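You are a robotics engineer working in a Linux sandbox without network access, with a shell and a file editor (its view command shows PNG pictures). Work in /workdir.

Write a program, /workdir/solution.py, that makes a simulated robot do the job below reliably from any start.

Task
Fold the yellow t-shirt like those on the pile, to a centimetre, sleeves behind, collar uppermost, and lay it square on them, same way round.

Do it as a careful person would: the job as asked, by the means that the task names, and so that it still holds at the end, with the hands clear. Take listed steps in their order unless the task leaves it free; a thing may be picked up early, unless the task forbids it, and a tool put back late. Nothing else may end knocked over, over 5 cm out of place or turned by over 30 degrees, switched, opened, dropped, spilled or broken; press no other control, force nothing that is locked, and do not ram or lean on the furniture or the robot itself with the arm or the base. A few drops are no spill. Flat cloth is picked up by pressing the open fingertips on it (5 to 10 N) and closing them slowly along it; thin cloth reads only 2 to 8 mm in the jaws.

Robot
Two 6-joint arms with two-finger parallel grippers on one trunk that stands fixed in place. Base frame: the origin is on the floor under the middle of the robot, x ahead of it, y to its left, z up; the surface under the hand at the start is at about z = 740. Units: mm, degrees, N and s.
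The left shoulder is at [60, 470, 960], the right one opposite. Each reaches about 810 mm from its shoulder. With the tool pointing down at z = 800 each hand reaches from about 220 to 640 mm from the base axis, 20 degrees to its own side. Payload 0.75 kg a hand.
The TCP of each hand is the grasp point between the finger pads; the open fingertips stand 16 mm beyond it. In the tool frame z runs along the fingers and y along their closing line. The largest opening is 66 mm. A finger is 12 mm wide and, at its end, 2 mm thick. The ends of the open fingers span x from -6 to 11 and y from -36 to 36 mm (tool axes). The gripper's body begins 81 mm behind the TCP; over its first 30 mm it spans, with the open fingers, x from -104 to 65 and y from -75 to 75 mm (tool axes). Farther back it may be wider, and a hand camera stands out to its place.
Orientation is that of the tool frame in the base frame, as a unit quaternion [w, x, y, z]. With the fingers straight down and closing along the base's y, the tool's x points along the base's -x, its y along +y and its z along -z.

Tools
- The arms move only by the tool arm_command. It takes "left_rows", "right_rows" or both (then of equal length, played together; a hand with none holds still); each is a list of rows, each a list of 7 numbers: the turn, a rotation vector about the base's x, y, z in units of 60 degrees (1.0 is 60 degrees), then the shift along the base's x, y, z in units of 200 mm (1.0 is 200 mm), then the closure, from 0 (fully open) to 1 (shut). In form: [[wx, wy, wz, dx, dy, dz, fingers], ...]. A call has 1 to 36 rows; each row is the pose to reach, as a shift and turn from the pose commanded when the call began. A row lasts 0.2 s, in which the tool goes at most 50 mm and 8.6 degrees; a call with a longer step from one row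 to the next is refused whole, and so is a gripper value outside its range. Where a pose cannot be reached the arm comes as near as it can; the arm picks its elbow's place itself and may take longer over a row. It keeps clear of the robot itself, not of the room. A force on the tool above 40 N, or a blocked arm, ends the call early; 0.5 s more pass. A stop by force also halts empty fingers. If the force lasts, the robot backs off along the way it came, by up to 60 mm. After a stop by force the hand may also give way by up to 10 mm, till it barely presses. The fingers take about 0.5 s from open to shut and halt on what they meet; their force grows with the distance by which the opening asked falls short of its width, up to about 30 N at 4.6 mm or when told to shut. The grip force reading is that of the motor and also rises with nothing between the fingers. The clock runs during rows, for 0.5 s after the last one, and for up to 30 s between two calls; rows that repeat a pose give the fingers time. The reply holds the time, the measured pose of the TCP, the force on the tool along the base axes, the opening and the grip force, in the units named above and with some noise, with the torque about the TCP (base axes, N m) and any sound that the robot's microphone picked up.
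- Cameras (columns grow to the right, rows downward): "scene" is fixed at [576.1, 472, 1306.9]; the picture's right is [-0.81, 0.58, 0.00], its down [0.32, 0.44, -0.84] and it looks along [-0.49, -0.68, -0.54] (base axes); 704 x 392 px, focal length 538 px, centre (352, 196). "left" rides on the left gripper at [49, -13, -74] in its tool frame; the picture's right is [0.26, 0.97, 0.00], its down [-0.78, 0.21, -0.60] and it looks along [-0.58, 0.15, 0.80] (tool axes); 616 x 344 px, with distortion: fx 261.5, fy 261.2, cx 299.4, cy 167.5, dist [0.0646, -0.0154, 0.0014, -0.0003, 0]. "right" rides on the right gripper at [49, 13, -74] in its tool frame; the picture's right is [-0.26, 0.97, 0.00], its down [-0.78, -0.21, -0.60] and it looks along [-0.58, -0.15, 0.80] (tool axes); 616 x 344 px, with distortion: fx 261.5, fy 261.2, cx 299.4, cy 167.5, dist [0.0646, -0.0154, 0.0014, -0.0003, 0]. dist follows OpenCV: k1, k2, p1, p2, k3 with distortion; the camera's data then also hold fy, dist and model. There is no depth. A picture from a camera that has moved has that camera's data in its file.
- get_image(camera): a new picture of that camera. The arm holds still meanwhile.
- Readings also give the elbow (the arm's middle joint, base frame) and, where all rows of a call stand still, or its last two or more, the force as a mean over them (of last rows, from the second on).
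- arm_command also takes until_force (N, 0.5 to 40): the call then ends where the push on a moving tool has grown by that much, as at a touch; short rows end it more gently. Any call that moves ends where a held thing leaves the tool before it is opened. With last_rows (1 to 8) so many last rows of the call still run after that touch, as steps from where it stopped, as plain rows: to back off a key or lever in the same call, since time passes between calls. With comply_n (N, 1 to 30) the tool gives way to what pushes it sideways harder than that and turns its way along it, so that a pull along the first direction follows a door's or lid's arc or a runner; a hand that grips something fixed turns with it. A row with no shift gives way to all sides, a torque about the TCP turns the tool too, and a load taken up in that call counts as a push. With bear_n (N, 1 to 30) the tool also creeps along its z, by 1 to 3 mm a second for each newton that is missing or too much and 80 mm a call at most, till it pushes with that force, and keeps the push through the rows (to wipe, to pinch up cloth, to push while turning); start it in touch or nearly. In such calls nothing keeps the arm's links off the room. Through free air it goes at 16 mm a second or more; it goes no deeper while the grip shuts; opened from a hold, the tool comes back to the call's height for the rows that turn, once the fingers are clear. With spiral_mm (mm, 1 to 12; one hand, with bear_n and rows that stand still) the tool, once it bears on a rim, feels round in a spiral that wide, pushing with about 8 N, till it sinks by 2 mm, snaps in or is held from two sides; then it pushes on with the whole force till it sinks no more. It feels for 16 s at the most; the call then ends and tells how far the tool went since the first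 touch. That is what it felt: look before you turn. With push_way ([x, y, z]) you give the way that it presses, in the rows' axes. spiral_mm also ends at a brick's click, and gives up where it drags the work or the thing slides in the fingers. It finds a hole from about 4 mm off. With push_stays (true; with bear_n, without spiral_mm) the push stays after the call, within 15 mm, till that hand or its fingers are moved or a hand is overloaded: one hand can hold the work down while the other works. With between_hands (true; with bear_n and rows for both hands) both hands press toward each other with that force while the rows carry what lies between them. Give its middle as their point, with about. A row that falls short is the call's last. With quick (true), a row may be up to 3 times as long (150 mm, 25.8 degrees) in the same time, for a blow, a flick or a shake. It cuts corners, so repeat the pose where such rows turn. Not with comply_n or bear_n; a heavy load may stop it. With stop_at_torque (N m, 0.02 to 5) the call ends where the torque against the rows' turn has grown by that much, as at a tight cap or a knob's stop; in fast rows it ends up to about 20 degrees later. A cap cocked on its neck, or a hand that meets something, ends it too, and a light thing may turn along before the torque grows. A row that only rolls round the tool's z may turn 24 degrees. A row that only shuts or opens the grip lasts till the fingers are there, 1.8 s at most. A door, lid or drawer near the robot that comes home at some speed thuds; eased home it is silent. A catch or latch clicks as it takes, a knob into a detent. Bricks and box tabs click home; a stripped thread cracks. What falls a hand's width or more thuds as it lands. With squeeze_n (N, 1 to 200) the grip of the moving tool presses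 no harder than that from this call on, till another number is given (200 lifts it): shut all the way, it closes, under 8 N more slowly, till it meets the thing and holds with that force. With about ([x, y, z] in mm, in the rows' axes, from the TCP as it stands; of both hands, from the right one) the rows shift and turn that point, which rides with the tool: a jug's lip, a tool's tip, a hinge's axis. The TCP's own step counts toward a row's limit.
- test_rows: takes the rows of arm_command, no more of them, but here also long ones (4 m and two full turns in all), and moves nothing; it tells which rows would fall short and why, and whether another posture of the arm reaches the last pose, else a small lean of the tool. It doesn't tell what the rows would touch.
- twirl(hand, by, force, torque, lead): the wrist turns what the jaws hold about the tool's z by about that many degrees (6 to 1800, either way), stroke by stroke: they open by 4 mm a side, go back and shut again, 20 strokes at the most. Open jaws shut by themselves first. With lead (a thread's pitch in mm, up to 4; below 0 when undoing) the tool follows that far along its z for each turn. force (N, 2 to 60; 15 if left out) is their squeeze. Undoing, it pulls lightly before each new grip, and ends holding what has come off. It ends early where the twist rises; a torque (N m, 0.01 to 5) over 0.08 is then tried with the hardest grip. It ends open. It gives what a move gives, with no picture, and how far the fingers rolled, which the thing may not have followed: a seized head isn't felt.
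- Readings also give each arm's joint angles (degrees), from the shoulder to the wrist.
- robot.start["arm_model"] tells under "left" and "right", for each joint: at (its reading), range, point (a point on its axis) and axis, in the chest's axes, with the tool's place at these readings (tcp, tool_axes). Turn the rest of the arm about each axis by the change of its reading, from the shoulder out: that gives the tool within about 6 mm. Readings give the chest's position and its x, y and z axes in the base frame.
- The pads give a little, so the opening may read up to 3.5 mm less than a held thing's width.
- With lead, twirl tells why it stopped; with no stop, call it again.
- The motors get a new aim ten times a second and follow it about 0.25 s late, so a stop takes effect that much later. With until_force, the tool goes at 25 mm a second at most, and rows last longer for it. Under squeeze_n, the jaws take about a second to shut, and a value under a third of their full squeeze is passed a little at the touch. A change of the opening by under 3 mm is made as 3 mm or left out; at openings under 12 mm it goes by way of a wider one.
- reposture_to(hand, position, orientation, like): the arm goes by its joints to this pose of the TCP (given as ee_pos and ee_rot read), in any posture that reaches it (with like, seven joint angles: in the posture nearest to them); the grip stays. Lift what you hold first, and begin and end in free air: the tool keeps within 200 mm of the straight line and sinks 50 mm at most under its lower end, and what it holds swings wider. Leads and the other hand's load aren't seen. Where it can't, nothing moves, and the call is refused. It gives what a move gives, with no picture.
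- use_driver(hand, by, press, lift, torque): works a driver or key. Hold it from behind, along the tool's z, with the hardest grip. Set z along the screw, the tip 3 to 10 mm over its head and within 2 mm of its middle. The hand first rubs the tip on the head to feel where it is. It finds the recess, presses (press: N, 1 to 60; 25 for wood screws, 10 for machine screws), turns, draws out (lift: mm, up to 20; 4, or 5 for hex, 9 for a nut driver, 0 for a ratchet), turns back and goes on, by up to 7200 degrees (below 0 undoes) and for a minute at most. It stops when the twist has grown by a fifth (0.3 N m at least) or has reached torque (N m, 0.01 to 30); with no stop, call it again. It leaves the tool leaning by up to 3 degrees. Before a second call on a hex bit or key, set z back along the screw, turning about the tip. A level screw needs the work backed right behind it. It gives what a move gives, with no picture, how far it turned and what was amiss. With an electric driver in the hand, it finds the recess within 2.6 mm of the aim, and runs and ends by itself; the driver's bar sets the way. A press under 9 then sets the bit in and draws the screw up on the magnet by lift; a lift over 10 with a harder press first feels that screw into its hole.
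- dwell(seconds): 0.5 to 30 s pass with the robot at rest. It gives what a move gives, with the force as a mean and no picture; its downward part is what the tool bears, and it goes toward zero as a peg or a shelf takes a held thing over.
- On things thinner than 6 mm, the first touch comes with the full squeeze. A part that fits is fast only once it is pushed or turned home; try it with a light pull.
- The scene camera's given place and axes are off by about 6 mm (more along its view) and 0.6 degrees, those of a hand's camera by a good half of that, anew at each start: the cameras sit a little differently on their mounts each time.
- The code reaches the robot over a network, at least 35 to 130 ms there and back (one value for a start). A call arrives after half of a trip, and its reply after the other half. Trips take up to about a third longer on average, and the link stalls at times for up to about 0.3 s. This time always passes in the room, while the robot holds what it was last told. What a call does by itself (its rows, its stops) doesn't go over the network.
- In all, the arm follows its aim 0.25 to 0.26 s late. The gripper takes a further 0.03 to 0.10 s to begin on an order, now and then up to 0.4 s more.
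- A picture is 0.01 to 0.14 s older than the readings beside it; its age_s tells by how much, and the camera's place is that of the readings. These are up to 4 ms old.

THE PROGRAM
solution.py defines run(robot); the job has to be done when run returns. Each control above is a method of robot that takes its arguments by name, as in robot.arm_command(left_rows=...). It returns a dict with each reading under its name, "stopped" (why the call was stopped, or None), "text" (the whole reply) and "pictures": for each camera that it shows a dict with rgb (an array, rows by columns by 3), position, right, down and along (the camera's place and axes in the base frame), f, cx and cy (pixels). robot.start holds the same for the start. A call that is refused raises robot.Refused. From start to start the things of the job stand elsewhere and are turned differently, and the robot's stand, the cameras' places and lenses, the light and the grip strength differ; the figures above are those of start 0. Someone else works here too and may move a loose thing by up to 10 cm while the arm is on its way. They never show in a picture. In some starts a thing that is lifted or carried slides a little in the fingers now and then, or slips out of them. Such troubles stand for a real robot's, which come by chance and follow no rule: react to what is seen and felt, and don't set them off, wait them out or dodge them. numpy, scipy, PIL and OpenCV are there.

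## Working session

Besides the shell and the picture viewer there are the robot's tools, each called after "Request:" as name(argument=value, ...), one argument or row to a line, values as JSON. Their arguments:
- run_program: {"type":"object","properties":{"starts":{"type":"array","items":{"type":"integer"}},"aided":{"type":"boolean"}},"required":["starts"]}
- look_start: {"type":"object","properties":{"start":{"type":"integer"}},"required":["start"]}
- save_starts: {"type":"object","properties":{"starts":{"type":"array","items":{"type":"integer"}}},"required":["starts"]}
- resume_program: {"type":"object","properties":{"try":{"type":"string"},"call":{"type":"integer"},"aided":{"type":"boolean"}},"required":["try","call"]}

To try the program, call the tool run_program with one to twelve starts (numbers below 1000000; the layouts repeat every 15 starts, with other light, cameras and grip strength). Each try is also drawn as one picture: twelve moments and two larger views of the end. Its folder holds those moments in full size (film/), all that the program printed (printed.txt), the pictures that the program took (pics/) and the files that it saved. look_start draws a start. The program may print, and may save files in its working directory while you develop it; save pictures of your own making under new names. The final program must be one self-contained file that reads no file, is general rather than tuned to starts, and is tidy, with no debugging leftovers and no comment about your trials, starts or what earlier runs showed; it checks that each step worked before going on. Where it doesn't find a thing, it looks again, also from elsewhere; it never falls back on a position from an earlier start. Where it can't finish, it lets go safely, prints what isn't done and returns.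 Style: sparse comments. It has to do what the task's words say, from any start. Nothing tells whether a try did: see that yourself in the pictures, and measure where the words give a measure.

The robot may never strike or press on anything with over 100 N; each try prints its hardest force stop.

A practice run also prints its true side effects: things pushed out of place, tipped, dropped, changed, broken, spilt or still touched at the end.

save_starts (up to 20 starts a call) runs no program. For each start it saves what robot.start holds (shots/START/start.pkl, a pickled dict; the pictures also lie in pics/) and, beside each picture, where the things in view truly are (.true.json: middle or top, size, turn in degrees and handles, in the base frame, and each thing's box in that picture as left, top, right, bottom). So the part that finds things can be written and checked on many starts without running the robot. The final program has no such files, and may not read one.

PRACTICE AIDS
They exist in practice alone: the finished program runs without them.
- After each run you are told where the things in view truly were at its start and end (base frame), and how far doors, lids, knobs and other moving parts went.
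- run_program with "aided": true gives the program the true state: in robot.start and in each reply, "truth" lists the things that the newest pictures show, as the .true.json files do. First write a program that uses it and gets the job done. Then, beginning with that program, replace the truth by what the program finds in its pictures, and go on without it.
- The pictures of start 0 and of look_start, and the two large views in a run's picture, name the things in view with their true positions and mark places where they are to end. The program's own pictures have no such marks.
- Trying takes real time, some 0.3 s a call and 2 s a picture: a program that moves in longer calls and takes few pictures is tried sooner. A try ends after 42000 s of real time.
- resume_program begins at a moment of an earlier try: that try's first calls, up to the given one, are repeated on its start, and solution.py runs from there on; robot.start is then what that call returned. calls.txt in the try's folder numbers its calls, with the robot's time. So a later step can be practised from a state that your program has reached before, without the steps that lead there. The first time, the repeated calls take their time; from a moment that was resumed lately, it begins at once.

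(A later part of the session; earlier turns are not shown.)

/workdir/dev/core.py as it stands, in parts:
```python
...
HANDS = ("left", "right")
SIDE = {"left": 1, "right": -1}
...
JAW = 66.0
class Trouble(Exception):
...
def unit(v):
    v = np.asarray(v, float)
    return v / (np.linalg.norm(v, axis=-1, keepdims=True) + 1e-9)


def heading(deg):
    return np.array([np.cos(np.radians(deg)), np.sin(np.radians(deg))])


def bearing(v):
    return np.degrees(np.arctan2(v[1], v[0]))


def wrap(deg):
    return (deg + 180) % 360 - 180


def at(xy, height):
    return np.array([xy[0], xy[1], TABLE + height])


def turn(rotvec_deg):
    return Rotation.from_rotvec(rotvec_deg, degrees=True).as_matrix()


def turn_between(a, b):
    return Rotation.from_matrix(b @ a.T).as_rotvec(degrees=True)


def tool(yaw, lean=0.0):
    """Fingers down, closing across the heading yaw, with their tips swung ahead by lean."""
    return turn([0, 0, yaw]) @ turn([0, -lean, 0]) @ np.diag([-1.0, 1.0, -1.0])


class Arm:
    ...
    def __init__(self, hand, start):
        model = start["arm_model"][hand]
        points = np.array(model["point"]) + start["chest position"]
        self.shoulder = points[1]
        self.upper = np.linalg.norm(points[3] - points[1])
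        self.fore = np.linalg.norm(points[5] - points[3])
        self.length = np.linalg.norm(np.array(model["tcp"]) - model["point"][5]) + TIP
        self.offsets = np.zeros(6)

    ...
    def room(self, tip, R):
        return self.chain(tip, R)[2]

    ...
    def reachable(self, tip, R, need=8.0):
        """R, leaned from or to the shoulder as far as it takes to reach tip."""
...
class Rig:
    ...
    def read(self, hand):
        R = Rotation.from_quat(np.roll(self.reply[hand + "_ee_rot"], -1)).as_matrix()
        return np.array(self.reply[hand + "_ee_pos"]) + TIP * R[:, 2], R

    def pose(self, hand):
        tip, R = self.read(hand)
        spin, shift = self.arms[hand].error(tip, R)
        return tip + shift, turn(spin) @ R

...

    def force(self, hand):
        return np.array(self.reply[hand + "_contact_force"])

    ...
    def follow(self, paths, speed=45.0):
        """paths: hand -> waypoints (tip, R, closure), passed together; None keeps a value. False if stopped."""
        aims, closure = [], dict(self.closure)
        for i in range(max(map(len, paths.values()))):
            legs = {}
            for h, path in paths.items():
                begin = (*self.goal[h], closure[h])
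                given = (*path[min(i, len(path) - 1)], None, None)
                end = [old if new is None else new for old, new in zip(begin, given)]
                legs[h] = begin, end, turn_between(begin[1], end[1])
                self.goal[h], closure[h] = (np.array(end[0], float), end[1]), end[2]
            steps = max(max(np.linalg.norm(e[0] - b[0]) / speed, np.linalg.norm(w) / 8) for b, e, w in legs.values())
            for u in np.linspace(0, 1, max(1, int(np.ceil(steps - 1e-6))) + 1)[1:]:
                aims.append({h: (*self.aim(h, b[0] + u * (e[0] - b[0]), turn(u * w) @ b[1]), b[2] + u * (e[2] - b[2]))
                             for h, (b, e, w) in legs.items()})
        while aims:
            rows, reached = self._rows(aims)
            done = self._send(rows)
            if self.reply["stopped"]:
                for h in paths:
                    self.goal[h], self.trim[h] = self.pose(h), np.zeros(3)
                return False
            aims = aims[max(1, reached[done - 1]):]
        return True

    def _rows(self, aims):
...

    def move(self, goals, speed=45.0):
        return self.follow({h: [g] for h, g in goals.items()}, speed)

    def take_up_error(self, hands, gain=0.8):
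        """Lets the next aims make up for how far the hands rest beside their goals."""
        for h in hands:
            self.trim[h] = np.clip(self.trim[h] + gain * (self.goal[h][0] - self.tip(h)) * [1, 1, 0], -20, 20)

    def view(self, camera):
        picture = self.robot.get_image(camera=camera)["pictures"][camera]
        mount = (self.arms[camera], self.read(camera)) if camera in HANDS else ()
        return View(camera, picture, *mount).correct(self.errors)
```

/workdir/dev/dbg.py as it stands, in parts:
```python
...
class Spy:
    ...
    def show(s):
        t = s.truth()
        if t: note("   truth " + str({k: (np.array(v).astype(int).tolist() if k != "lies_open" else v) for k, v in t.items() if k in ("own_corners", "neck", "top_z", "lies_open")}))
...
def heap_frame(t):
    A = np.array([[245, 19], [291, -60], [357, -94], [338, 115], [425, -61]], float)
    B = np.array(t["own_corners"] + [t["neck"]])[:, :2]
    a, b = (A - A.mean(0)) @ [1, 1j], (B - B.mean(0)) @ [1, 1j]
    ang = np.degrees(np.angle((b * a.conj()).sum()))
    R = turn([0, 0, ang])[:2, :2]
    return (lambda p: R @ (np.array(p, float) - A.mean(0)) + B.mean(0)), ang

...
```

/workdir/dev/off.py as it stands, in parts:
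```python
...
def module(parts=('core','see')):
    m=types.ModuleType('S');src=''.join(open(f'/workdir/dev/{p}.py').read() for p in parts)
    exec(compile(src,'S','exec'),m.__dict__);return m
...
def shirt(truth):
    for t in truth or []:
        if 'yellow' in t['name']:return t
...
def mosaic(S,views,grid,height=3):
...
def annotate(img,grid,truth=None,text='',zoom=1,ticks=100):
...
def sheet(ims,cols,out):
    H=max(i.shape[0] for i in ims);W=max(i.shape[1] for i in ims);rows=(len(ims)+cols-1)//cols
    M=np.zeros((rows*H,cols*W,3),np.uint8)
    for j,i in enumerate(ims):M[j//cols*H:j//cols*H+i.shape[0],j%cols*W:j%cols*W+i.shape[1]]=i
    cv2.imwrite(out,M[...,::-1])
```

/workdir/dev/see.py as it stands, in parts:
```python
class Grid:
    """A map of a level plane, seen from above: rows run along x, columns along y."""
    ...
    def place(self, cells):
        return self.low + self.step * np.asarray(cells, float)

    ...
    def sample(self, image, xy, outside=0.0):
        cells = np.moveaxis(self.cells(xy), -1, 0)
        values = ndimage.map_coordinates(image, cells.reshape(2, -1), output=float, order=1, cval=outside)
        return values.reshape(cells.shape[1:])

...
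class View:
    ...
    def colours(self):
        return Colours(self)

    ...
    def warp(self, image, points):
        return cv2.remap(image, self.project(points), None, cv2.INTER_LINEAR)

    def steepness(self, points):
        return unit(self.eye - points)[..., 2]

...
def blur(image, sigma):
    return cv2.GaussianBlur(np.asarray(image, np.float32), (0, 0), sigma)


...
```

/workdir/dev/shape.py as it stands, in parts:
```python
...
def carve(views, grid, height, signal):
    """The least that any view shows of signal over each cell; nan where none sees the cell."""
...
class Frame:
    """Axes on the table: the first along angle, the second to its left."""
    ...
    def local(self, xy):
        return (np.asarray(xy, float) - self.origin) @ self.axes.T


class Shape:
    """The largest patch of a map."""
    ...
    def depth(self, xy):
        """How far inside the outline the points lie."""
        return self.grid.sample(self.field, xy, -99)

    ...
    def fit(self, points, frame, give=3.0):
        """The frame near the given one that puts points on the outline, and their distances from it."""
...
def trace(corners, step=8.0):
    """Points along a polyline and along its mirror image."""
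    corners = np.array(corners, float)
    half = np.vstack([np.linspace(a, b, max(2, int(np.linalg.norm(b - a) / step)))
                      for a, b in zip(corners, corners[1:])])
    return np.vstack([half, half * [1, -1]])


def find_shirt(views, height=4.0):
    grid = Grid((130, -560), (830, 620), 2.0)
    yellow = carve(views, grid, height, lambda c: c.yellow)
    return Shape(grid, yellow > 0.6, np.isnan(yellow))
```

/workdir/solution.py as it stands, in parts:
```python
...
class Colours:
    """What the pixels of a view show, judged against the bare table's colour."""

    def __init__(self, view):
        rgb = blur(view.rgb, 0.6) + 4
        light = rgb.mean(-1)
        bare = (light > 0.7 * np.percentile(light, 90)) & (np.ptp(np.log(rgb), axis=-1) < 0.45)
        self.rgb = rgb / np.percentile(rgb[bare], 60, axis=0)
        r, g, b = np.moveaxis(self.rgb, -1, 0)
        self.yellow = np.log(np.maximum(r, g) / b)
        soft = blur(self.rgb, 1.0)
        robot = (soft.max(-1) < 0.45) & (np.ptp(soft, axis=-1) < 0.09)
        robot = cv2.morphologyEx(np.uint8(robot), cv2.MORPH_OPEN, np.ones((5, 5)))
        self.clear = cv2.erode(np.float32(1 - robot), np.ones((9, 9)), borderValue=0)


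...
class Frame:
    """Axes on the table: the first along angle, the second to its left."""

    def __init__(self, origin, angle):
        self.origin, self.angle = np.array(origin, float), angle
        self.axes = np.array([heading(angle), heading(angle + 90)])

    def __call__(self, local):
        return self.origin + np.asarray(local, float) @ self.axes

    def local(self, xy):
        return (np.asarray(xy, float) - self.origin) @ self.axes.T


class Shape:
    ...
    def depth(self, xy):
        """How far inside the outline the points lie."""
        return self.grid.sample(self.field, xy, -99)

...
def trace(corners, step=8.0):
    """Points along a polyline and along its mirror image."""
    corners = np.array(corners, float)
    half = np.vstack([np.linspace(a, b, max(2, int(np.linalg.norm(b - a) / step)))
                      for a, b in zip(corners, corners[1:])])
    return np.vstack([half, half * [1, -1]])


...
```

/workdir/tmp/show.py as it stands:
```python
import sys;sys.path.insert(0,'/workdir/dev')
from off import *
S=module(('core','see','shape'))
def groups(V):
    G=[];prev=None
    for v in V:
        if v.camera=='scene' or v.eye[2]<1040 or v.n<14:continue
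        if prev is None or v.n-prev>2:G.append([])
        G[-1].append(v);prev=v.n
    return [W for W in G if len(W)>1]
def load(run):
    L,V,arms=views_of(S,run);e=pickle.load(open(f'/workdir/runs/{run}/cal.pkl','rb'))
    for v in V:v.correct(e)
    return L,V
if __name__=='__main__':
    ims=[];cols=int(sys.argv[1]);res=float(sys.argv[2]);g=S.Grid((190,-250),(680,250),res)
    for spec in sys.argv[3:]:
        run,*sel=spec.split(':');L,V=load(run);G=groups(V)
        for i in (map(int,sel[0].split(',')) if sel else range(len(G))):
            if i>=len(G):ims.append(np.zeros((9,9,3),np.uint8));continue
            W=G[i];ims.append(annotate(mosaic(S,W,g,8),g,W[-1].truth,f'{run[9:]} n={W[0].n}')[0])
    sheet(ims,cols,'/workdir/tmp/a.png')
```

View /workdir/tmp/a.png

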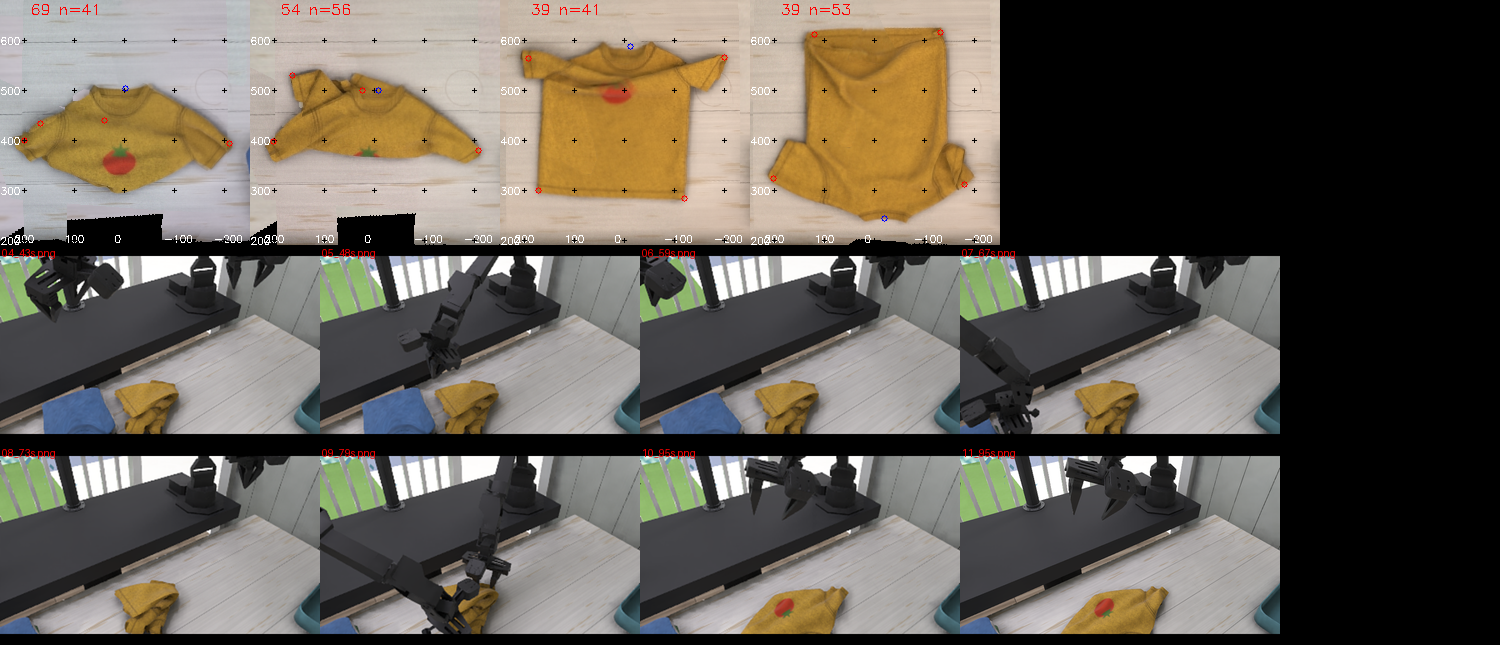

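```bash
cd /workdir; grep -h STOPPED runs/0{06,09,15,16,18}_*/notes.txt | sed 's/[0-9.]\+/N/g' | cut -c1-130 | sort | uniq -c | sort -rn | head; grep -B1 "STOPPED" runs/0{15,16,18}_*/notes.txt | cut -c1-210 | head -30; ls runs | grep -E "^00[69]" | tr '\n' ' '
cat > tmp/t12.py <<'E'
import sys;sys.path[:0]=['/workdir/dev','/workdir/tmp']
from off import *
import show,pickle,glob
S=module(('core','see','shape','prim','push','dbg'))
ims=[]
def strange(c):
    r,g,b=np.moveaxis(np.log(c.rgb),-1,0);return np.maximum(abs(r-b),2*abs(g-(r+b)/2))
runs={}
for f in sorted(glob.glob('runs/0[01][5689]_*/log.pkl')):runs[int(f.split('start')[1].split('/')[0])%15]=f.split('/')[1]
for lay,run in sorted(runs.items()):
    L,V=show.load(run);V=[v for v in V if 0<v.n<14]
    g=S.Grid((150,-640),(820,640),4.0);s=S.carve(V,g,0,strange)
    im=mosaic(S,V,g,0);im[np.isnan(s)]=0;im[s>0.3]=(im[s>0.3]*0.5+[127,0,0]);ims.append(annotate(im,g,None,run,ticks=200)[0])
sheet(ims,5,'tmp/a.png')
E
python tmp/t12.py
```

```text
      6    STOPPED stopped in row N (right hand): the force on the tool passed its limit at N N (the readings are from after the stop); th
      2    STOPPED stopped in row N (left hand): the force on the tool passed its limit at N N (the readings are from after the stop); the
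      2    STOPPED stopped in row N (left hand): the force on the tool passed its limit at N N (the readings are from after the stop) (han
      2    STOPPED stopped in row N (left hand): the arm was blocked (arm near the robot's body); the commanded pose is now the measured o
      1    STOPPED stopped in row N (right hand): the held thing left the tool; the commanded pose is now the measured one
      1    STOPPED stopped in row N (right hand): the arm was blocked (hand on the other arm); the commanded pose is now the measured one
runs/015_start31/notes.txt-[47] t=109.0 r=29 rows=8 | l [334 221 744] e[ 2 -6 10] F[ 0 -1  3] o5.0 | r [466  86 754] e[ 1 -1 19] F[ 0 -1  2] o39.7
runs/015_start31/notes.txt:   STOPPED stopped in row 4 (right hand): the force on the tool passed its limit at 51 N (the readings are from after the stop); the commanded pose is now the measured one
--
runs/015_start31/notes.txt-[160] t=328.8 r=46 rows=14 | r [ 297 -216  759] e[ 22  54 -11] F[2 2 0] o0.0
runs/015_start31/notes.txt:   STOPPED stopped in row 9 (right hand): the force on the tool passed its limit at 40 N (the readings are from after the stop); the commanded pose is now the measured one
runs/015_start31/notes.txt-[161] t=329.9 r=30 rows=5 | r [ 311 -194  758] e[15 22 -1] F[ 2  3 -4] o0.0
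runs/015_start31/notes.txt:   STOPPED stopped in row 3 (right hand): the force on the tool passed its limit at 40 N (the readings are from after the stop); the commanded pose is now the measured one
--
runs/015_start39/notes.txt-[138] t=273.5 r=123 rows=7 | l [ 204 -157  817] e[ -9  -6 -10] F[ 1 -3  1] o26.6 | r [ 259 -268  827] e[-10  -5  -2] F[-5 -1  0] o25.9
runs/015_start39/notes.txt:   STOPPED stopped in row 4 (left hand): the arm was blocked (arm near the robot's body); the commanded pose is now the measured one
--
runs/015_start43/notes.txt-[49] t=106.8 r=77 rows=12 | l [365  29 780] e[0 0 3] F[-3  5 -1] o26.3
runs/015_start43/notes.txt:   STOPPED stopped in row 9 (left hand): the force on the tool passed its limit at 55 N (the readings are from after the stop); the commanded pose is now the measured one
--
runs/015_start44/notes.txt-[117] t=225.1 r=28 rows=7 | l [ 205 -110  817] e[-6  0 -5] F[ 1 -3  0] o26.2 | r [ 232 -243  823] e[-9 -2 -4] F[-2 -1 -2] o26.6
runs/015_start44/notes.txt:   STOPPED stopped in row 4 (left hand): the arm was blocked (arm near the robot's body); the commanded pose is now the measured one
--
runs/016_start57/notes.txt-[25] t=48.3 r=24 rows=1 | l [247  53 752] e[0 1 0] F[0 1 0] o39.9 | r [398 -62 741] e[0 0 0] F[-1 -2  2] o65.9
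runs/016_start57/notes.txt:   STOPPED stopped in row 1 (right hand): the force on the tool passed its limit at 46 N (the readings are from after the stop); the commanded pose is now the measured one
--
runs/016_start57/notes.txt-[27] t=50.1 r=29 rows=7 | l [247  53 749] e[ 0 -1  0] F[-2  4  0] o18.7 | r [394 -64 741] e[-5 -3 -1] F[ 0 -1  0] o22.7
runs/016_start57/notes.txt:   STOPPED stopped in row 2 (right hand): the force on the tool passed its limit at 46 N (the readings are from after the stop); the commanded pose is now the measured one
--
runs/018_start60/notes.txt-[102] t=197.0 r=27 rows=7 | l [299  58 741] e[16  1  7] F[ 4 -6  2] o6.3 | r [308 -96 740] e[18 -1 12] F[3 4 2] o3.3
runs/018_start60/notes.txt:   STOPPED stopped in row 4 (left hand): the force on the tool passed its limit at 42 N (the readings are from after the stop) (hand on the other arm); the commanded pose is now the m
006_start0 006_start1 006_start10 006_start11 006_start14 006_start3 006_start4 006_start5 009_start15 009_start18 009_start19 009_start20 009_start22 009_start23 009_start24 009_start25 009_start26 009_start27 009_start28 009_start29 grep: runs/006_*/notes.txt: No such file or directory
```

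View /workdir/tmp/a.png

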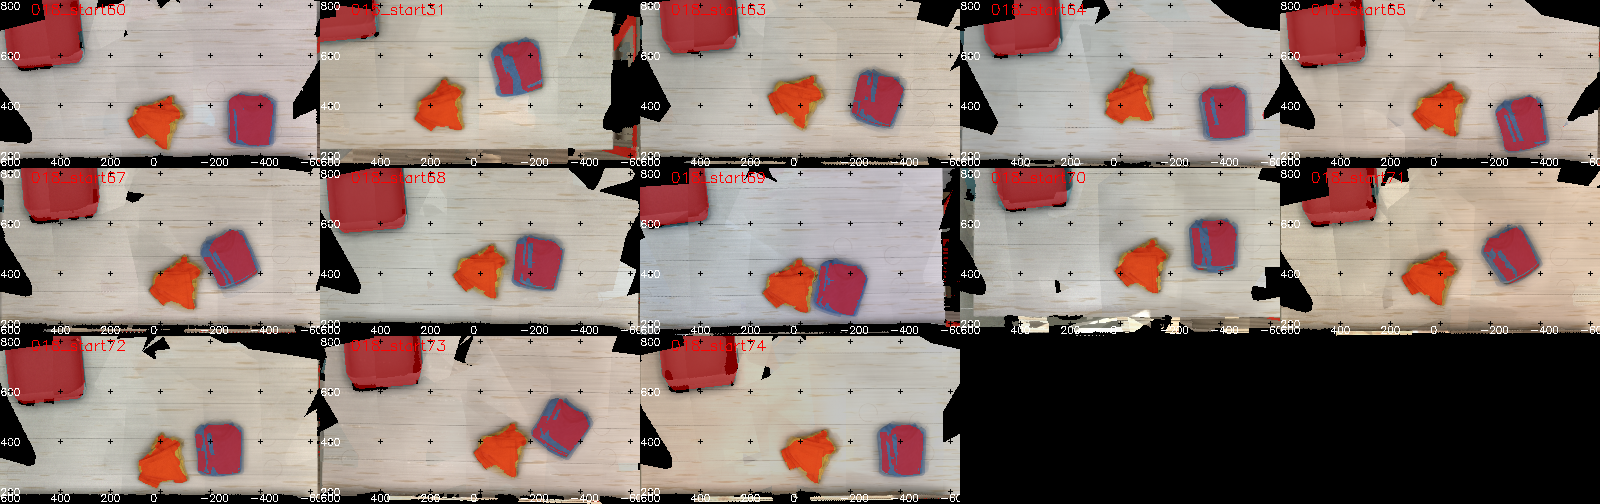

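```bash
cd /workdir; cat > tmp/t13.py <<'E'
import sys;sys.path[:0]=['/workdir/dev','/workdir/tmp']
from off import *
import show,pickle,glob
S=module(('core','see','shape','prim','push','dbg'))
def tp(truth):
    T=sorted([t for t in truth or [] if 'folded' in t['name']],key=lambda t:-t['centre'][2])
    return T[0] if T else None
blue=lambda c:np.log(c.rgb[...,2]/c.rgb[...,:2].max(-1))
PILE=S.trace([(91,0),(91,30),(95,47),(80,74),(62,86),(-70,82),(-90,70),(-95,0)])
g=S.Grid((130,-620),(830,620),2.0)
acc=[]
for f in sorted(glob.glob('runs/01[8]_*/log.pkl'))+['runs/015_start31/log.pkl','runs/016_start54/log.pkl']:
    run=f.split('/')[1];L,V=show.load(run);W=[v for v in V if 0<v.n<14]
    t=[tp(v.truth) for v in W if tp(v.truth)][0];T=S.Frame(t['centre'][:2],S.wrap(t['yaw']+90))
    b=S.carve(W,g,45,blue);sh=S.Shape(g,b>0.15,np.isnan(b))
    a=-cv2.minAreaRect(np.float32(sh.rim[:,::-1]))[2]
    fits=[sh.fit(PILE,S.Frame(sh.middle,a+90*i)) for i in range(4)];c=[np.abs(x[1]).mean() for x in fits];F=fits[int(np.argmin(c))][0]
    acc.append(sh.depth(F(PILE)))
    s=S.find_shirt(W[-4:],10);Hf,ang=S.heap_frame(shirt(W[-1].truth));H=S.Frame(Hf((0,0)),ang)
    out=[]
    for wx in (1,0.7):
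        r=s.rim*[wx,1];D=np.linalg.norm(r[:,None]-r,axis=-1);ij=sorted(np.unravel_index(D.argmax(),D.shape),key=lambda i:-r[i,1]);tips=s.rim[ij]
        cells=g.xy[s.mask];out+=[H.local(cells[np.linalg.norm(cells-p,axis=1)<R].mean(0)).round().astype(int).tolist() for p,R in zip(tips,(42,36))]+[int(S.wrap(S.bearing(tips[0]-tips[1])-90-ang))]
    print(run[9:],T.local(F.origin).round(),round(S.wrap(F.angle-T.angle),1),np.round(sorted(c),1),'ang',round(ang),out)
    for v in V:
        if v.n>=14 and v.camera=='right' and tp(v.truth) and L[v.n-1]['tag']=='arm_command' and L[min(v.n+1,len(L)-1)]['tag']=='arm_command' and v.n<60:
            t=tp(v.truth);T=S.Frame(t['centre'][:2],S.wrap(t['yaw']+90));b=S.carve([v],g,45,blue);sh=S.Shape(g,b>0.15,np.isnan(b))
            F,gp=sh.fit(PILE,S.Frame(sh.middle,T.angle+8));print('      ',T.local(F.origin).round(),round(S.wrap(F.angle-T.angle),1),np.abs(gp).mean().round(1),round(sh.unseen,2))
print(np.c_[PILE,np.mean(acc,0)].round(1)[::2].tolist())
E
python tmp/t13.py
```

```text
Traceback (most recent call last):
  File "/workdir/tmp/t13.py", line 23, in <module>
    cells=g.xy[s.mask];out+=[H.local(cells[np.linalg.norm(cells-p,axis=1)<R].mean(0)).round().astype(int).tolist() for p,R in zip(tips,(42,36))]+[int(S.wrap(S.bearing(tips[0]-tips[1])-90-ang))]
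          ~~~~^^^^^^^^
IndexError: boolean index did not match indexed array along axis 1; size of axis is 620 but size of corresponding boolean axis is 590
```

```bash
cd /workdir; sed -i 's/cells=g.xy\[s.mask\]/cells=s.grid.xy[s.mask]/' tmp/t13.py; python tmp/t13.py
```

```text
60 [5. 3.] 0.7 [1.1 2.6 6.8 6.8] ang 0 [[332, 101], [362, -77], 7, [332, 101], [362, -77], 7]
63 [2. 2.] 0.2 [1.3 2.9 6.8 6.8] ang -4 [[336, 102], [364, -77], 6, [336, 102], [364, -77], 6]
       [1. 1.] -0.2 1.2 0.0
64 [-14.  -2.] -0.9 [1.4 2.9 7.3 7.5] ang 31 [[323, 101], [350, -79], 5, [323, 101], [350, -79], 5]
65 [-4. -0.] -0.0 [1.2 2.6 6.7 6.8] ang 12 [[331, 98], [359, -82], 6, [331, 98], [359, -82], 6]
       [-4. -2.] -0.9 1.0 0.0
67 [ 4. -8.] 0.4 [1.4 2.8 7.1 7.2] ang 16 [[337, 96], [365, -85], 5, [337, 96], [365, -85], 5]
       [-146.  -52.] 24.3 21.0 0.61
68 [ 1. -3.] -0.3 [1.6 2.7 6.9 7. ] ang 11 [[335, 95], [363, -83], 6, [335, 95], [363, -83], 6]
       [-1. -4.] -0.6 1.5 0.11
69 [-1.  2.] 0.8 [1.3 2.6 6.4 6.6] ang 14 [[327, 103], [358, -77], 6, [327, 103], [358, -77], 6]
       [-1.  1.] 1.2 5.8 0.38
       [0. 2.] 0.1 6.3 0.4
       [3. 0.] 0.2 1.9 0.11
70 [ 1. -2.] -0.6 [1.6 3.  6.9 7. ] ang 11 [[334, 100], [361, -79], 5, [334, 100], [361, -79], 5]
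71 [-4.  1.] -0.4 [1.2 2.6 6.7 6.7] ang 2 [[325, 99], [355, -76], 7, [325, 99], [355, -76], 7]
       [-2.  0.] 0.4 7.6 0.58
72 [-2. -0.] -0.5 [1.2 2.8 7.2 7.2] ang 36 [[333, 99], [358, -79], 4, [369, 75], [241, -23], -52]
       [-3. -1.] -0.0 1.1 0.0
73 [ -2. -10.] -0.9 [1.2 2.6 6.7 6.8] ang 9 [[331, 94], [356, -86], 5, [331, 94], [356, -86], 5]
       [-4. -9.] -0.7 1.6 0.16
74 [8. 2.] 0.3 [1.3 2.8 6.9 7. ] ang -3 [[335, 101], [366, -76], 7, [335, 101], [366, -76], 7]
31 [ 0. -2.] -0.2 [1.4 2.7 6.9 7. ] ang 26 [[333, 99], [361, -82], 5, [333, 99], [361, -82], 5]
       [ 0. -2.] 0.2 1.0 0.0
       [-204.   -8.] 2.3 23.1 0.74
       [-199.  -47.] 10.3 23.3 0.79
       [ 1. -2.] 1.1 12.7 0.68
       [-196.  -28.] 10.9 25.4 0.71
54 [-4.  0.] 0.5 [1.2 2.6 6.8 6.8] ang 14 [[327, 103], [357, -79], 6, [327, 103], [357, -79], 6]
       [-2. -2.] 1.2 1.7 0.08
       [-1. -2.] 1.8 7.1 0.39
       [-1. -1.] 0.8 4.9 0.29
       [-2. -1.] 0.5 5.5 0.29
       [-0. -2.] 1.3 1.5 0.0
[[91.0, 0.0, -1.2], [91.0, 30.0, 2.0], [95.0, 47.0, -2.3], [87.5, 60.5, -2.3], [80.0, 74.0, -2.1], [62.0, 86.0, 0.4], [44.4, 85.5, 1.6], [26.8, 84.9, 0.9], [9.2, 84.4, 0.1], [-8.4, 83.9, -1.4], [-26.0, 83.3, -2.8], [-43.6, 82.8, -2.4], [-61.2, 82.3, -1.2], [-70.0, 82.0, -0.5], [-90.0, 70.0, -2.7], [-91.4, 50.0, 0.8], [-92.9, 30.0, 1.0], [-94.3, 10.0, 0.8], [91.0, -0.0, -1.2], [91.0, -30.0, 0.9], [95.0, -47.0, 0.6], [87.5, -60.5, 0.2], [80.0, -74.0, 0.8], [62.0, -86.0, 0.2], [44.4, -85.5, -0.1], [26.8, -84.9, 0.0], [9.2, -84.4, 0.0], [-8.4, -83.9, 0.1], [-26.0, -83.3, -1.5], [-43.6, -82.8, -2.7], [-61.2, -82.3, -3.2], [-70.0, -82.0, -3.2], [-90.0, -70.0, -1.9], [-91.4, -50.0, -0.4], [-92.9, -30.0, 0.9], [-94.3, -10.0, 0.5]]
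```

```bash
cd /workdir; cat > tmp/t14.py <<'E'
import sys;sys.path[:0]=['/workdir/dev','/workdir/tmp']
from off import *
import show,pickle,glob
S=module(('core','see','shape','prim','push','dbg'))
ims=[]
for run in ['018_start60','018_start64','018_start69']:
    L,V=show.load(run);W=[v for v in V if 0<v.n<14]
    s=S.find_shirt(W[-4:],10);Hf,ang=S.heap_frame(shirt(W[-1].truth))
    r=s.rim;D=np.linalg.norm(r[:,None]-r,axis=-1);ij=sorted(np.unravel_index(D.argmax(),D.shape),key=lambda i:-r[i,1]);tips=r[ij]
    F=S.Frame(tips.mean(0),S.bearing(tips[0]-tips[1])-90)
    g=S.Grid((-125,-130),(115,130),0.5);g2=S.Grid((-125,-130),(115,130),0.5);g2.xy=F(g.xy)
    im,px=annotate(mosaic(S,W[-4:-3],g2,15),g,None,run,ticks=50)
    im=np.uint8(np.clip((im-20.)*1.45,0,255))
    for p in((316,97),(372,-84)):cv2.circle(im,px(F.local(Hf(p))),4,(255,0,0));print(F.local(Hf(p)).round())
    for p in shirt(W[-1].truth)['own_corners']:cv2.circle(im,px(F.local(p[:2])),4,(0,0,255))
    ims.append(im)
sheet(ims,3,'tmp/a.png')
E
python tmp/t14.py; grep -E "^\[(3[0-9]|40)\]|truth" runs/018_start69/notes.txt | cut -c1-200
```

```text
[-21.  86.]
[  11. -100.]
[-12.  86.]
[ 27. -99.]
[-17.  85.]
[  18. -101.]
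[30] t=63.7 r=4 rows=3 | r [ 286 -109  779] e[  1  -1 -91] F[1 2 2] o0.0
[31] t=67.1 r=30 rows=14 | r [ 291 -263  746] e[   6 -153  -25] F[ 4  6 -4] o0.0
[32] t=68.5 r=7 rows=4 | r [ 287 -232  866] e[ -6  30 120] F[ 0  0 -4] o0.0
[33] t=72.6 r=13 rows=17 | r [ 244 -356 1100] e[ -47 -128  230] F[1 1 1] o65.7
[35] t=75.7 r=10 rows=12 | l [307 109 884] e[ -28 -262 -156] F[-2  4  0] o40.0 | r [404 -60 885] e[ 162  300 -207] F[-7 -6  0] o62.7
[36] t=77.1 r=4 rows=4 | l [311 105 793] e[  1   3 -91] F[ 2 -1  3] o40.0 | r [407 -59 797] e[  1  -3 -88] F[2 1 2] o62.7
[37] t=78.5 r=69 rows=4 | l [313 101 746] e[  2   0 -43] F[-1  3 12] o40.0 | r [408 -58 747] e[  0  -1 -44] F[-7 -8 12] o61.9
[38] t=80.7 r=175 rows=8 | l [309 106 764] e[-4  6 27] F[ 1 -2 -4] o4.3 | r [405 -59 761] e[-5 -4 23] F[ 7  6 -5] o1.6
[39] t=88.7 r=349 rows=35 | l [382 213 846] e[ 69 113  74] F[ 0 -1 -4] o39.8 | r [ 375 -220  849] e[ -34 -165   75] F[ 0  0 -5] o39.7
[40] t=91.2 r=8 rows=9 | l [ 495  183 1075] e[107 -28 222] F[ 6 -4  5] o65.6 | r [ 487 -195 1079] e[107  24 224] F[-1 -1  0] o65.7
   truth {'top_z': 775, 'own_corners': [[433, 168, 748], [438, 41, 741], [393, -209, 763], [399, 201, 741]], 'lies_open': 0.49, 'neck': [503, -1, 742]}
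```

View /workdir/tmp/a.png

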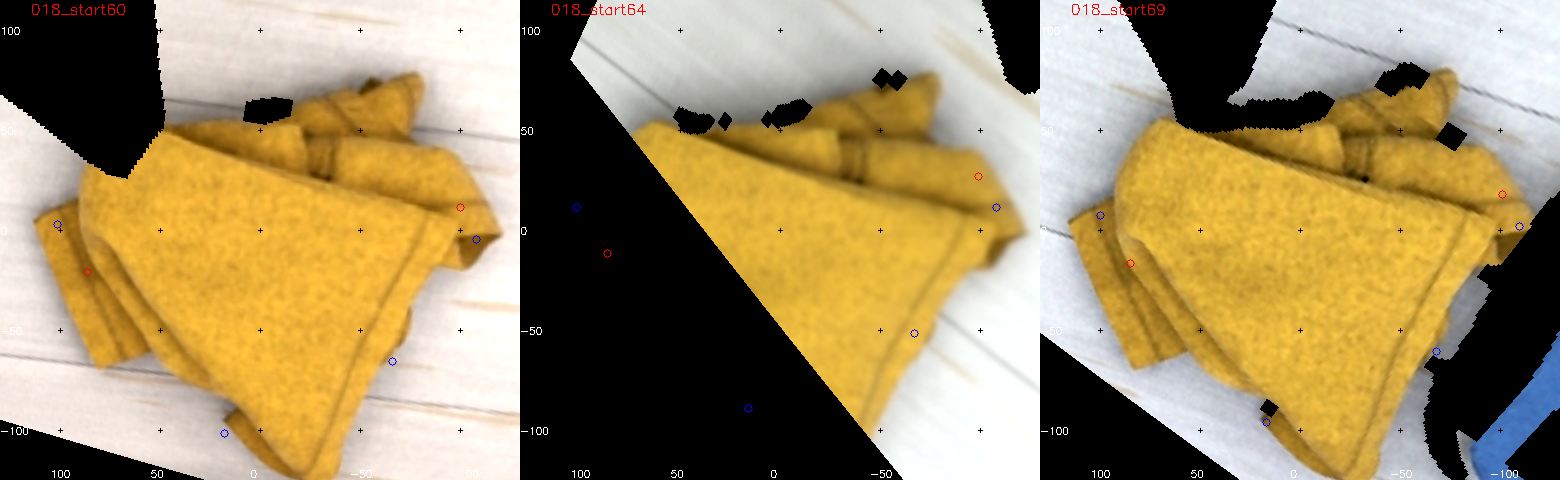

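```bash
cd /workdir; mkdir -p old; cp -r dev old/dev_a; mkdir -p src; cp dev/core.py dev/see.py dev/push.py src/
cat > src/shape.py <<'E'


class Colours:
    """What the pixels of a view show, judged against the bare table's colour."""

    def __init__(self, view):
        rgb = blur(view.rgb, 0.6) + 4
        light = rgb.mean(-1)
        bare = (light > 0.7 * np.percentile(light, 90)) & (np.ptp(np.log(rgb), axis=-1) < 0.45)
        rgb /= np.percentile(rgb[bare] if bare.any() else rgb.reshape(-1, 3), 60, axis=0)
        r, g, b = np.moveaxis(np.log(rgb), -1, 0)
        self.yellow, self.red, self.blue = np.maximum(r, g) - b, r - g, b - np.maximum(r, g)
        self.tinted = np.maximum(abs(r - b), abs(2 * g - r - b))
        soft = blur(rgb, 1.0)
        robot = (soft.max(-1) < 0.45) & (np.ptp(soft, axis=-1) < 0.09)
        robot = cv2.morphologyEx(np.uint8(robot), cv2.MORPH_OPEN, np.ones((5, 5)))
        self.clear = cv2.erode(np.float32(1 - robot), np.ones((9, 9)), borderValue=0)


MAP = Grid((130, -640), (830, 640), 2.0)


def carve(views, height, colour):
    """The least that any view shows of a colour at that height over each cell; nan where none sees the cell."""
    points = MAP.points(height)
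    least = np.full(MAP.shape, np.nan, np.float32)
    for view in views:
        layers = np.dstack([getattr(view.colours, colour), view.colours.clear])
        value, clear = np.moveaxis(view.warp(layers, points), -1, 0)
        least = np.fmin(least, np.where((clear > 0.99) & (view.steepness(points) > 0.5), value, np.nan))
    return least


def depth_map(mask):
    """How far each cell lies inside the mask; below zero outside."""
    inner, outer = (ndimage.distance_transform_edt(m) - 0.5 for m in (mask, ~mask))
    return np.float32(MAP.step * np.where(mask, inner, -outer))


class Frame:
    """Axes on the table: the first along angle, the second to its left."""

    def __init__(self, origin, angle):
        self.origin, self.angle = np.array(origin, float), angle
        self.axes = np.array([heading(angle), heading(angle + 90)])

    def __call__(self, local):
        return self.origin + np.asarray(local, float) @ self.axes

    def local(self, xy):
        return (np.asarray(xy, float) - self.origin) @ self.axes.T


class Shape:
    """The largest patch of a colour."""

    def __init__(self, views, height, colour, level):
        signal = carve(views, height, colour)
        self.views, self.seen = views, ~np.isnan(signal)
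        nearest = ndimage.distance_transform_edt(~self.seen, return_distances=False, return_indices=True)
        labels, count = ndimage.label(ndimage.binary_opening(signal[tuple(nearest)] > level, iterations=2))
        sizes = np.bincount(labels[self.seen], minlength=count + 1)[1:]
        if not count or sizes.max() * MAP.step ** 2 < 3000:
            raise Trouble(f"no {colour} shirt is in sight")
        self.mask = ndimage.binary_fill_holes(labels == 1 + sizes.argmax())
        self.middle, self.field = MAP.xy[self.mask & self.seen].mean(0), depth_map(self.mask)
        rim = max(cv2.findContours(np.uint8(self.mask), cv2.RETR_EXTERNAL, cv2.CHAIN_APPROX_NONE)[0], key=len)
        self.rim = MAP.place(rim[:, 0, ::-1])
        self.in_view = np.mean(self.seen[rim[:, 0, 1], rim[:, 0, 0]])

    def depth(self, xy):
        """How far inside the outline the points lie."""
        return MAP.sample(self.field, xy, -99)

    def edge(self, frame, across, way):
        """How far the outline reaches along a direction of the frame, on lines at the given offsets across it."""
        steps, way = np.arange(-450, 450, 0.5), np.array(way, float)
        lines = np.multiply.outer(across, np.abs(way[::-1]))[..., None, :] + steps[:, None] * way
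        inside = self.depth(frame(lines)) > 0
        if not inside.any(-1).all():
            raise Trouble("the shirt doesn't lie where it should")
        return steps[-1 - np.argmax(inside[..., ::-1], -1)]

    def fit(self, points, frame):
        """The frame near the given one that puts points on the outline, and their mean distance from it."""
        def gaps(p):
            return self.depth(Frame(p[:2], p[2])(points))
        best = optimize.least_squares(gaps, [*frame.origin, frame.angle], loss="soft_l1", f_scale=3,
                                      x_scale=[1, 1, 0.3])
        return Frame(best.x[:2], wrap(best.x[2])), np.abs(best.fun).mean()

    def print_area(self):
        """How much of the red print on the chest shows."""
        return np.sum((carve(self.views, 10, "red") > 0.75) & self.mask) * MAP.step ** 2


def trace(corners, step=8.0):
    """Points along a polyline and along its mirror image."""
    corners = np.array(corners, float)
    half = np.vstack([np.linspace(a, b, max(2, int(np.linalg.norm(b - a) / step)))
                      for a, b in zip(corners, corners[1:])])
    return np.vstack([half, half * [1, -1]])


# Outlines of this kind of shirt: flat from the collar on, its body from the hem, and folded about its middle.
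LENGTH = 385.0
FLAT = np.vstack([trace([(12, 0), (10, 25), (0, 47), (40, 115)]), trace([(190, 143), (370, 144)]),
                  trace([(384, 120), (384, 0)])])
BODY = np.vstack([trace([(-130, 144), (-15, 144)]), trace([(0, 130), (0, 0)])])
FOLDED = trace([(90, 0), (92, 30), (94, 47), (79, 73), (62, 86), (10, 85), (-70, 80), (-89, 69), (-95, 0)])


def find_shirt(views, height=4.0):
    return Shape(views, height, "yellow", 0.6)


def find_pile(views):
    return Shape(views, 45, "blue", 0.15)


def cuffs(shirt):
    """For each hand a spot on the end of cloth that sticks out on its side, and the heading of the edge there."""
    rim = shirt.rim
    spans = np.abs(rim[:, None, 1] - rim[:, 1])
    if spans.max() < 300:
        spans = np.linalg.norm(rim[:, None] - rim, axis=-1)
    ends = sorted(rim[list(np.unravel_index(spans.argmax(), spans.shape))], key=lambda end: -end[1])
    found = {}
    for hand, end in zip(HANDS, ends):
        out = SIDE[hand] * unit(ends[0] - ends[1])
        ring = rim[np.abs(np.linalg.norm(rim - end, axis=1) - 34) < 3]
        along = unit(ring[np.argmax(ring @ out)] - end)
        found[hand] = end + 25 * along - 12 * unit(out - (out @ along) * along), bearing(along)
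    return found
E
cat > src/prim.py <<'E'


def upright(arm, tip, across, lean=0.0, room=12.0):
    """A reachable tool pose whose fingertips are level and close along the heading across."""
    out = bearing(tip - arm.shoulder)
    yaw = out + wrap(2 * (across + 90 - out)) / 2
    for deg in sorted(np.arange(-24, 48, 2.0), key=lambda deg: max(deg - lean, 3 * (lean - deg))):
        if arm.room(tip, tool(yaw, deg)) >= room:
            return tool(yaw, deg)
    return arm.reachable(tip, tool(yaw, 30 * np.cos(np.radians(yaw - out))), room)


def travel(rig, goals):
    """Goes through free air, rolling each wrist the way round that its limits allow. An idle hand keeps aside."""
    def roll(arm, tip, R):
        return wrap(bearing(R[:, 1]) - 90 - bearing(tip - arm.shoulder))

    paths = {}
    for h in HANDS:
        tip, R, *closure = goals.get(h, (at((330, SIDE[h] * 380), 300), tool(-SIDE[h] * 20)))
        arm, (tip0, R0) = rig.arms[h], rig.goal[h]
        middle = (tip + tip0) / 2
        middle[2] = max(tip[2], tip0[2])
        Q = turn(turn_between(R0, R) / 2) @ R0
        if abs(roll(arm, tip, R) - roll(arm, tip0, R0)) > 130:
            Q = tool(bearing(middle - arm.shoulder) + (roll(arm, tip, R) + roll(arm, tip0, R0)) / 2)
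        paths[h] = [(middle, Q, *closure), (tip, R)]
    rig.follow(paths)


class Grip:
    """A pinch of cloth. The inner finger stands at spot while the outer one sweeps inward to it, or both meet there."""

    def __init__(self, arm, spot, inward, gap=38.0, lean=0.0, dip=1.0, centred=False):
        self.arm, self.spot, self.angle, self.gap = arm, np.array(spot, float), inward, gap
        self.sweep = heading(inward) * (0 if centred else 0.5)
        self.R = turn(-dip * np.append(heading(inward + 90), 0)) @ upright(arm, at(spot, 0), inward, lean)

    def tip(self, opening, height):
        """Where the hand is when its lower fingertip is at that height."""
        lowest = abs(self.R[2, 1]) * opening / 2 + 6 * abs(self.R[2, 0])
        return at(self.spot - self.sweep * opening, height + lowest)


def pinch(rig, grips, rows=3):
    """Presses the open fingertips on the cloth, closes them along it and lifts it a little."""
    travel(rig, {h: (g.tip(g.gap, 130), g.R, 1 - g.gap / JAW) for h, g in grips.items()})
    rig.follow({h: [(g.tip(g.gap, 45),)] for h, g in grips.items()}, 30)
    rig.take_up_error(grips)
    sag = {h: np.clip(rig.goal[h][0][2] - rig.tip(h)[2], -8, 8) for h in grips}
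    rig.follow({h: [(g.tip(g.gap, z + sag[h] / 2),) for z in (18, 4, -5, -5)] for h, g in grips.items()})
    paths = {}
    for h, g in grips.items():
        low = sag[h] / 2 - 5 + np.clip((rig.force(h)[2] - 9) / 2.5, -3, 8)
        paths[h] = [(g.tip(opening, low), turn([0, 0, 0.6 * (-1) ** i]) @ g.R, 1 - opening / JAW)
                    for i, opening in enumerate(np.linspace(g.gap, 0, rows + 1)[1:])]
        paths[h] += [(g.tip(0, z), g.R) for z in (low + 1, low + 3, low + 11, 28)]
    rig.follow(paths)
    rig.forget_error()
    for h in grips:
        if not rig.holds(h):
            raise Trouble(f"the {h} hand caught no cloth")


def arc(grip, end, rise, land, R, count=8):
    """Waypoints of half an ellipse over the table."""
    spin = turn_between(grip.R, R)
    return [(at(grip.spot + (end - grip.spot) * (1 - np.cos(a)) / 2, 28 + (land - 28) * a / np.pi + rise * np.sin(a)),
             turn(a / np.pi * spin) @ grip.R) for a in np.linspace(0, np.pi, count + 2)[1:-1]]


def let_go(rig, ends, height, brush):
    """Opens the jaws at their ends (place, heading, tool pose) and strokes the pinched cloth down along the heading."""
    steps = ((0, 0, 1), (6, 0, 0.8), (13, 0, 0.6), (13 + 10 * brush, 1, 0.6), (13 + 24 * brush, 6, 0.6),
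             (13 + 28 * brush, 45, 0.6), (13 + 28 * brush, 90, 0.6))
    rig.take_up_error(ends)
    rig.follow({h: [(at(end + ahead * heading(way), height + up), R, closure) for ahead, up, closure in steps]
                for h, (end, way, R) in ends.items()})
    rig.forget_error()


def peer(arm, target, yaw, tilt=10.0, distance=350.0):
    """The open hand's pose that shows target between its fingers, from at least tilt off the vertical."""
    poses = []
    for deg in np.arange(tilt, tilt + 21, 4):
        R = tool(yaw, deg - 29) @ turn([0, 0, 15 * arm.side])
        poses.append((target - distance * unit(R @ [-49, 13 * arm.side, 90]), R, 0))
    return max(poses, key=lambda pose: min(arm.room(*pose[:2]), 8))


def look(rig, poses):
    travel(rig, poses)
    return [rig.view(h) for h in poses]


def survey(rig, F, middle=190.0, end=100.0, height=4.0):
    """The shirt as seen from both sides and from above its near end."""
    arms = rig.arms
    views = look(rig, {h: peer(arms[h], at(F((middle, SIDE[h] * 40)), 0), F.angle - 90 * SIDE[h], 24, 370)
                       for h in HANDS})
    near, far = HANDS if F((end, 0))[1] > -40 else HANDS[::-1]
    views += look(rig, {near: peer(arms[near], at(F((end, 0)), 0), F.angle, 8, 340),
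                        far: peer(arms[far], at(F((end + 30, SIDE[far] * 170)), 0), F.angle - 60 * SIDE[far], 28, 380)})
    return find_shirt(views, height)
E
python - <<'E'
import re
s=open('/workdir/src/see.py').read()
print(s[-200:])
c=open('/workdir/src/core.py').read()
c=c.replace('''        self.shoulder = points[1]
''','''        self.side, self.shoulder = SIDE[hand], points[1]
''')
c=c.replace('''    def force(self, hand):''','''    def holds(self, hand):
        return self.closure[hand] > 0.9 and self.opening(hand) > 0.8

    def force(self, hand):''')
c=c.replace('None keeps a value. False if stopped."""','None keeps a value."""')
c=c.replace('''                for h in paths:
                    self.goal[h], self.trim[h] = self.pose(h), np.zeros(3)
                return False
            aims = aims[max(1, reached[done - 1]):]
        return True
''','''                self.goal.update({h: self.pose(h) for h in paths})
                self.forget_error()
                raise Trouble(re.split(r"[;(]", self.reply["stopped"].split(": ", 1)[-1])[0].strip())
            aims = aims[max(1, reached[done - 1]):]
''')
c=c.replace('''    def move(self, goals, speed=45.0):
        return self.follow({h: [g] for h, g in goals.items()}, speed)

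''','')
c=c.replace('''    def view(self, camera):''','''    def forget_error(self):
        self.trim = {h: np.zeros(3) for h in HANDS}

    def view(self, camera):''')
open('/workdir/src/core.py','w').write(c)
E
```

```text
 pull)
    for v in views:
        v.correct(errors)
    agreed = index[np.linalg.norm(gap, axis=1) < 2]
    return errors, min(sum(views[k].camera == hand for k in agreed.ravel()) for hand in HANDS)
```

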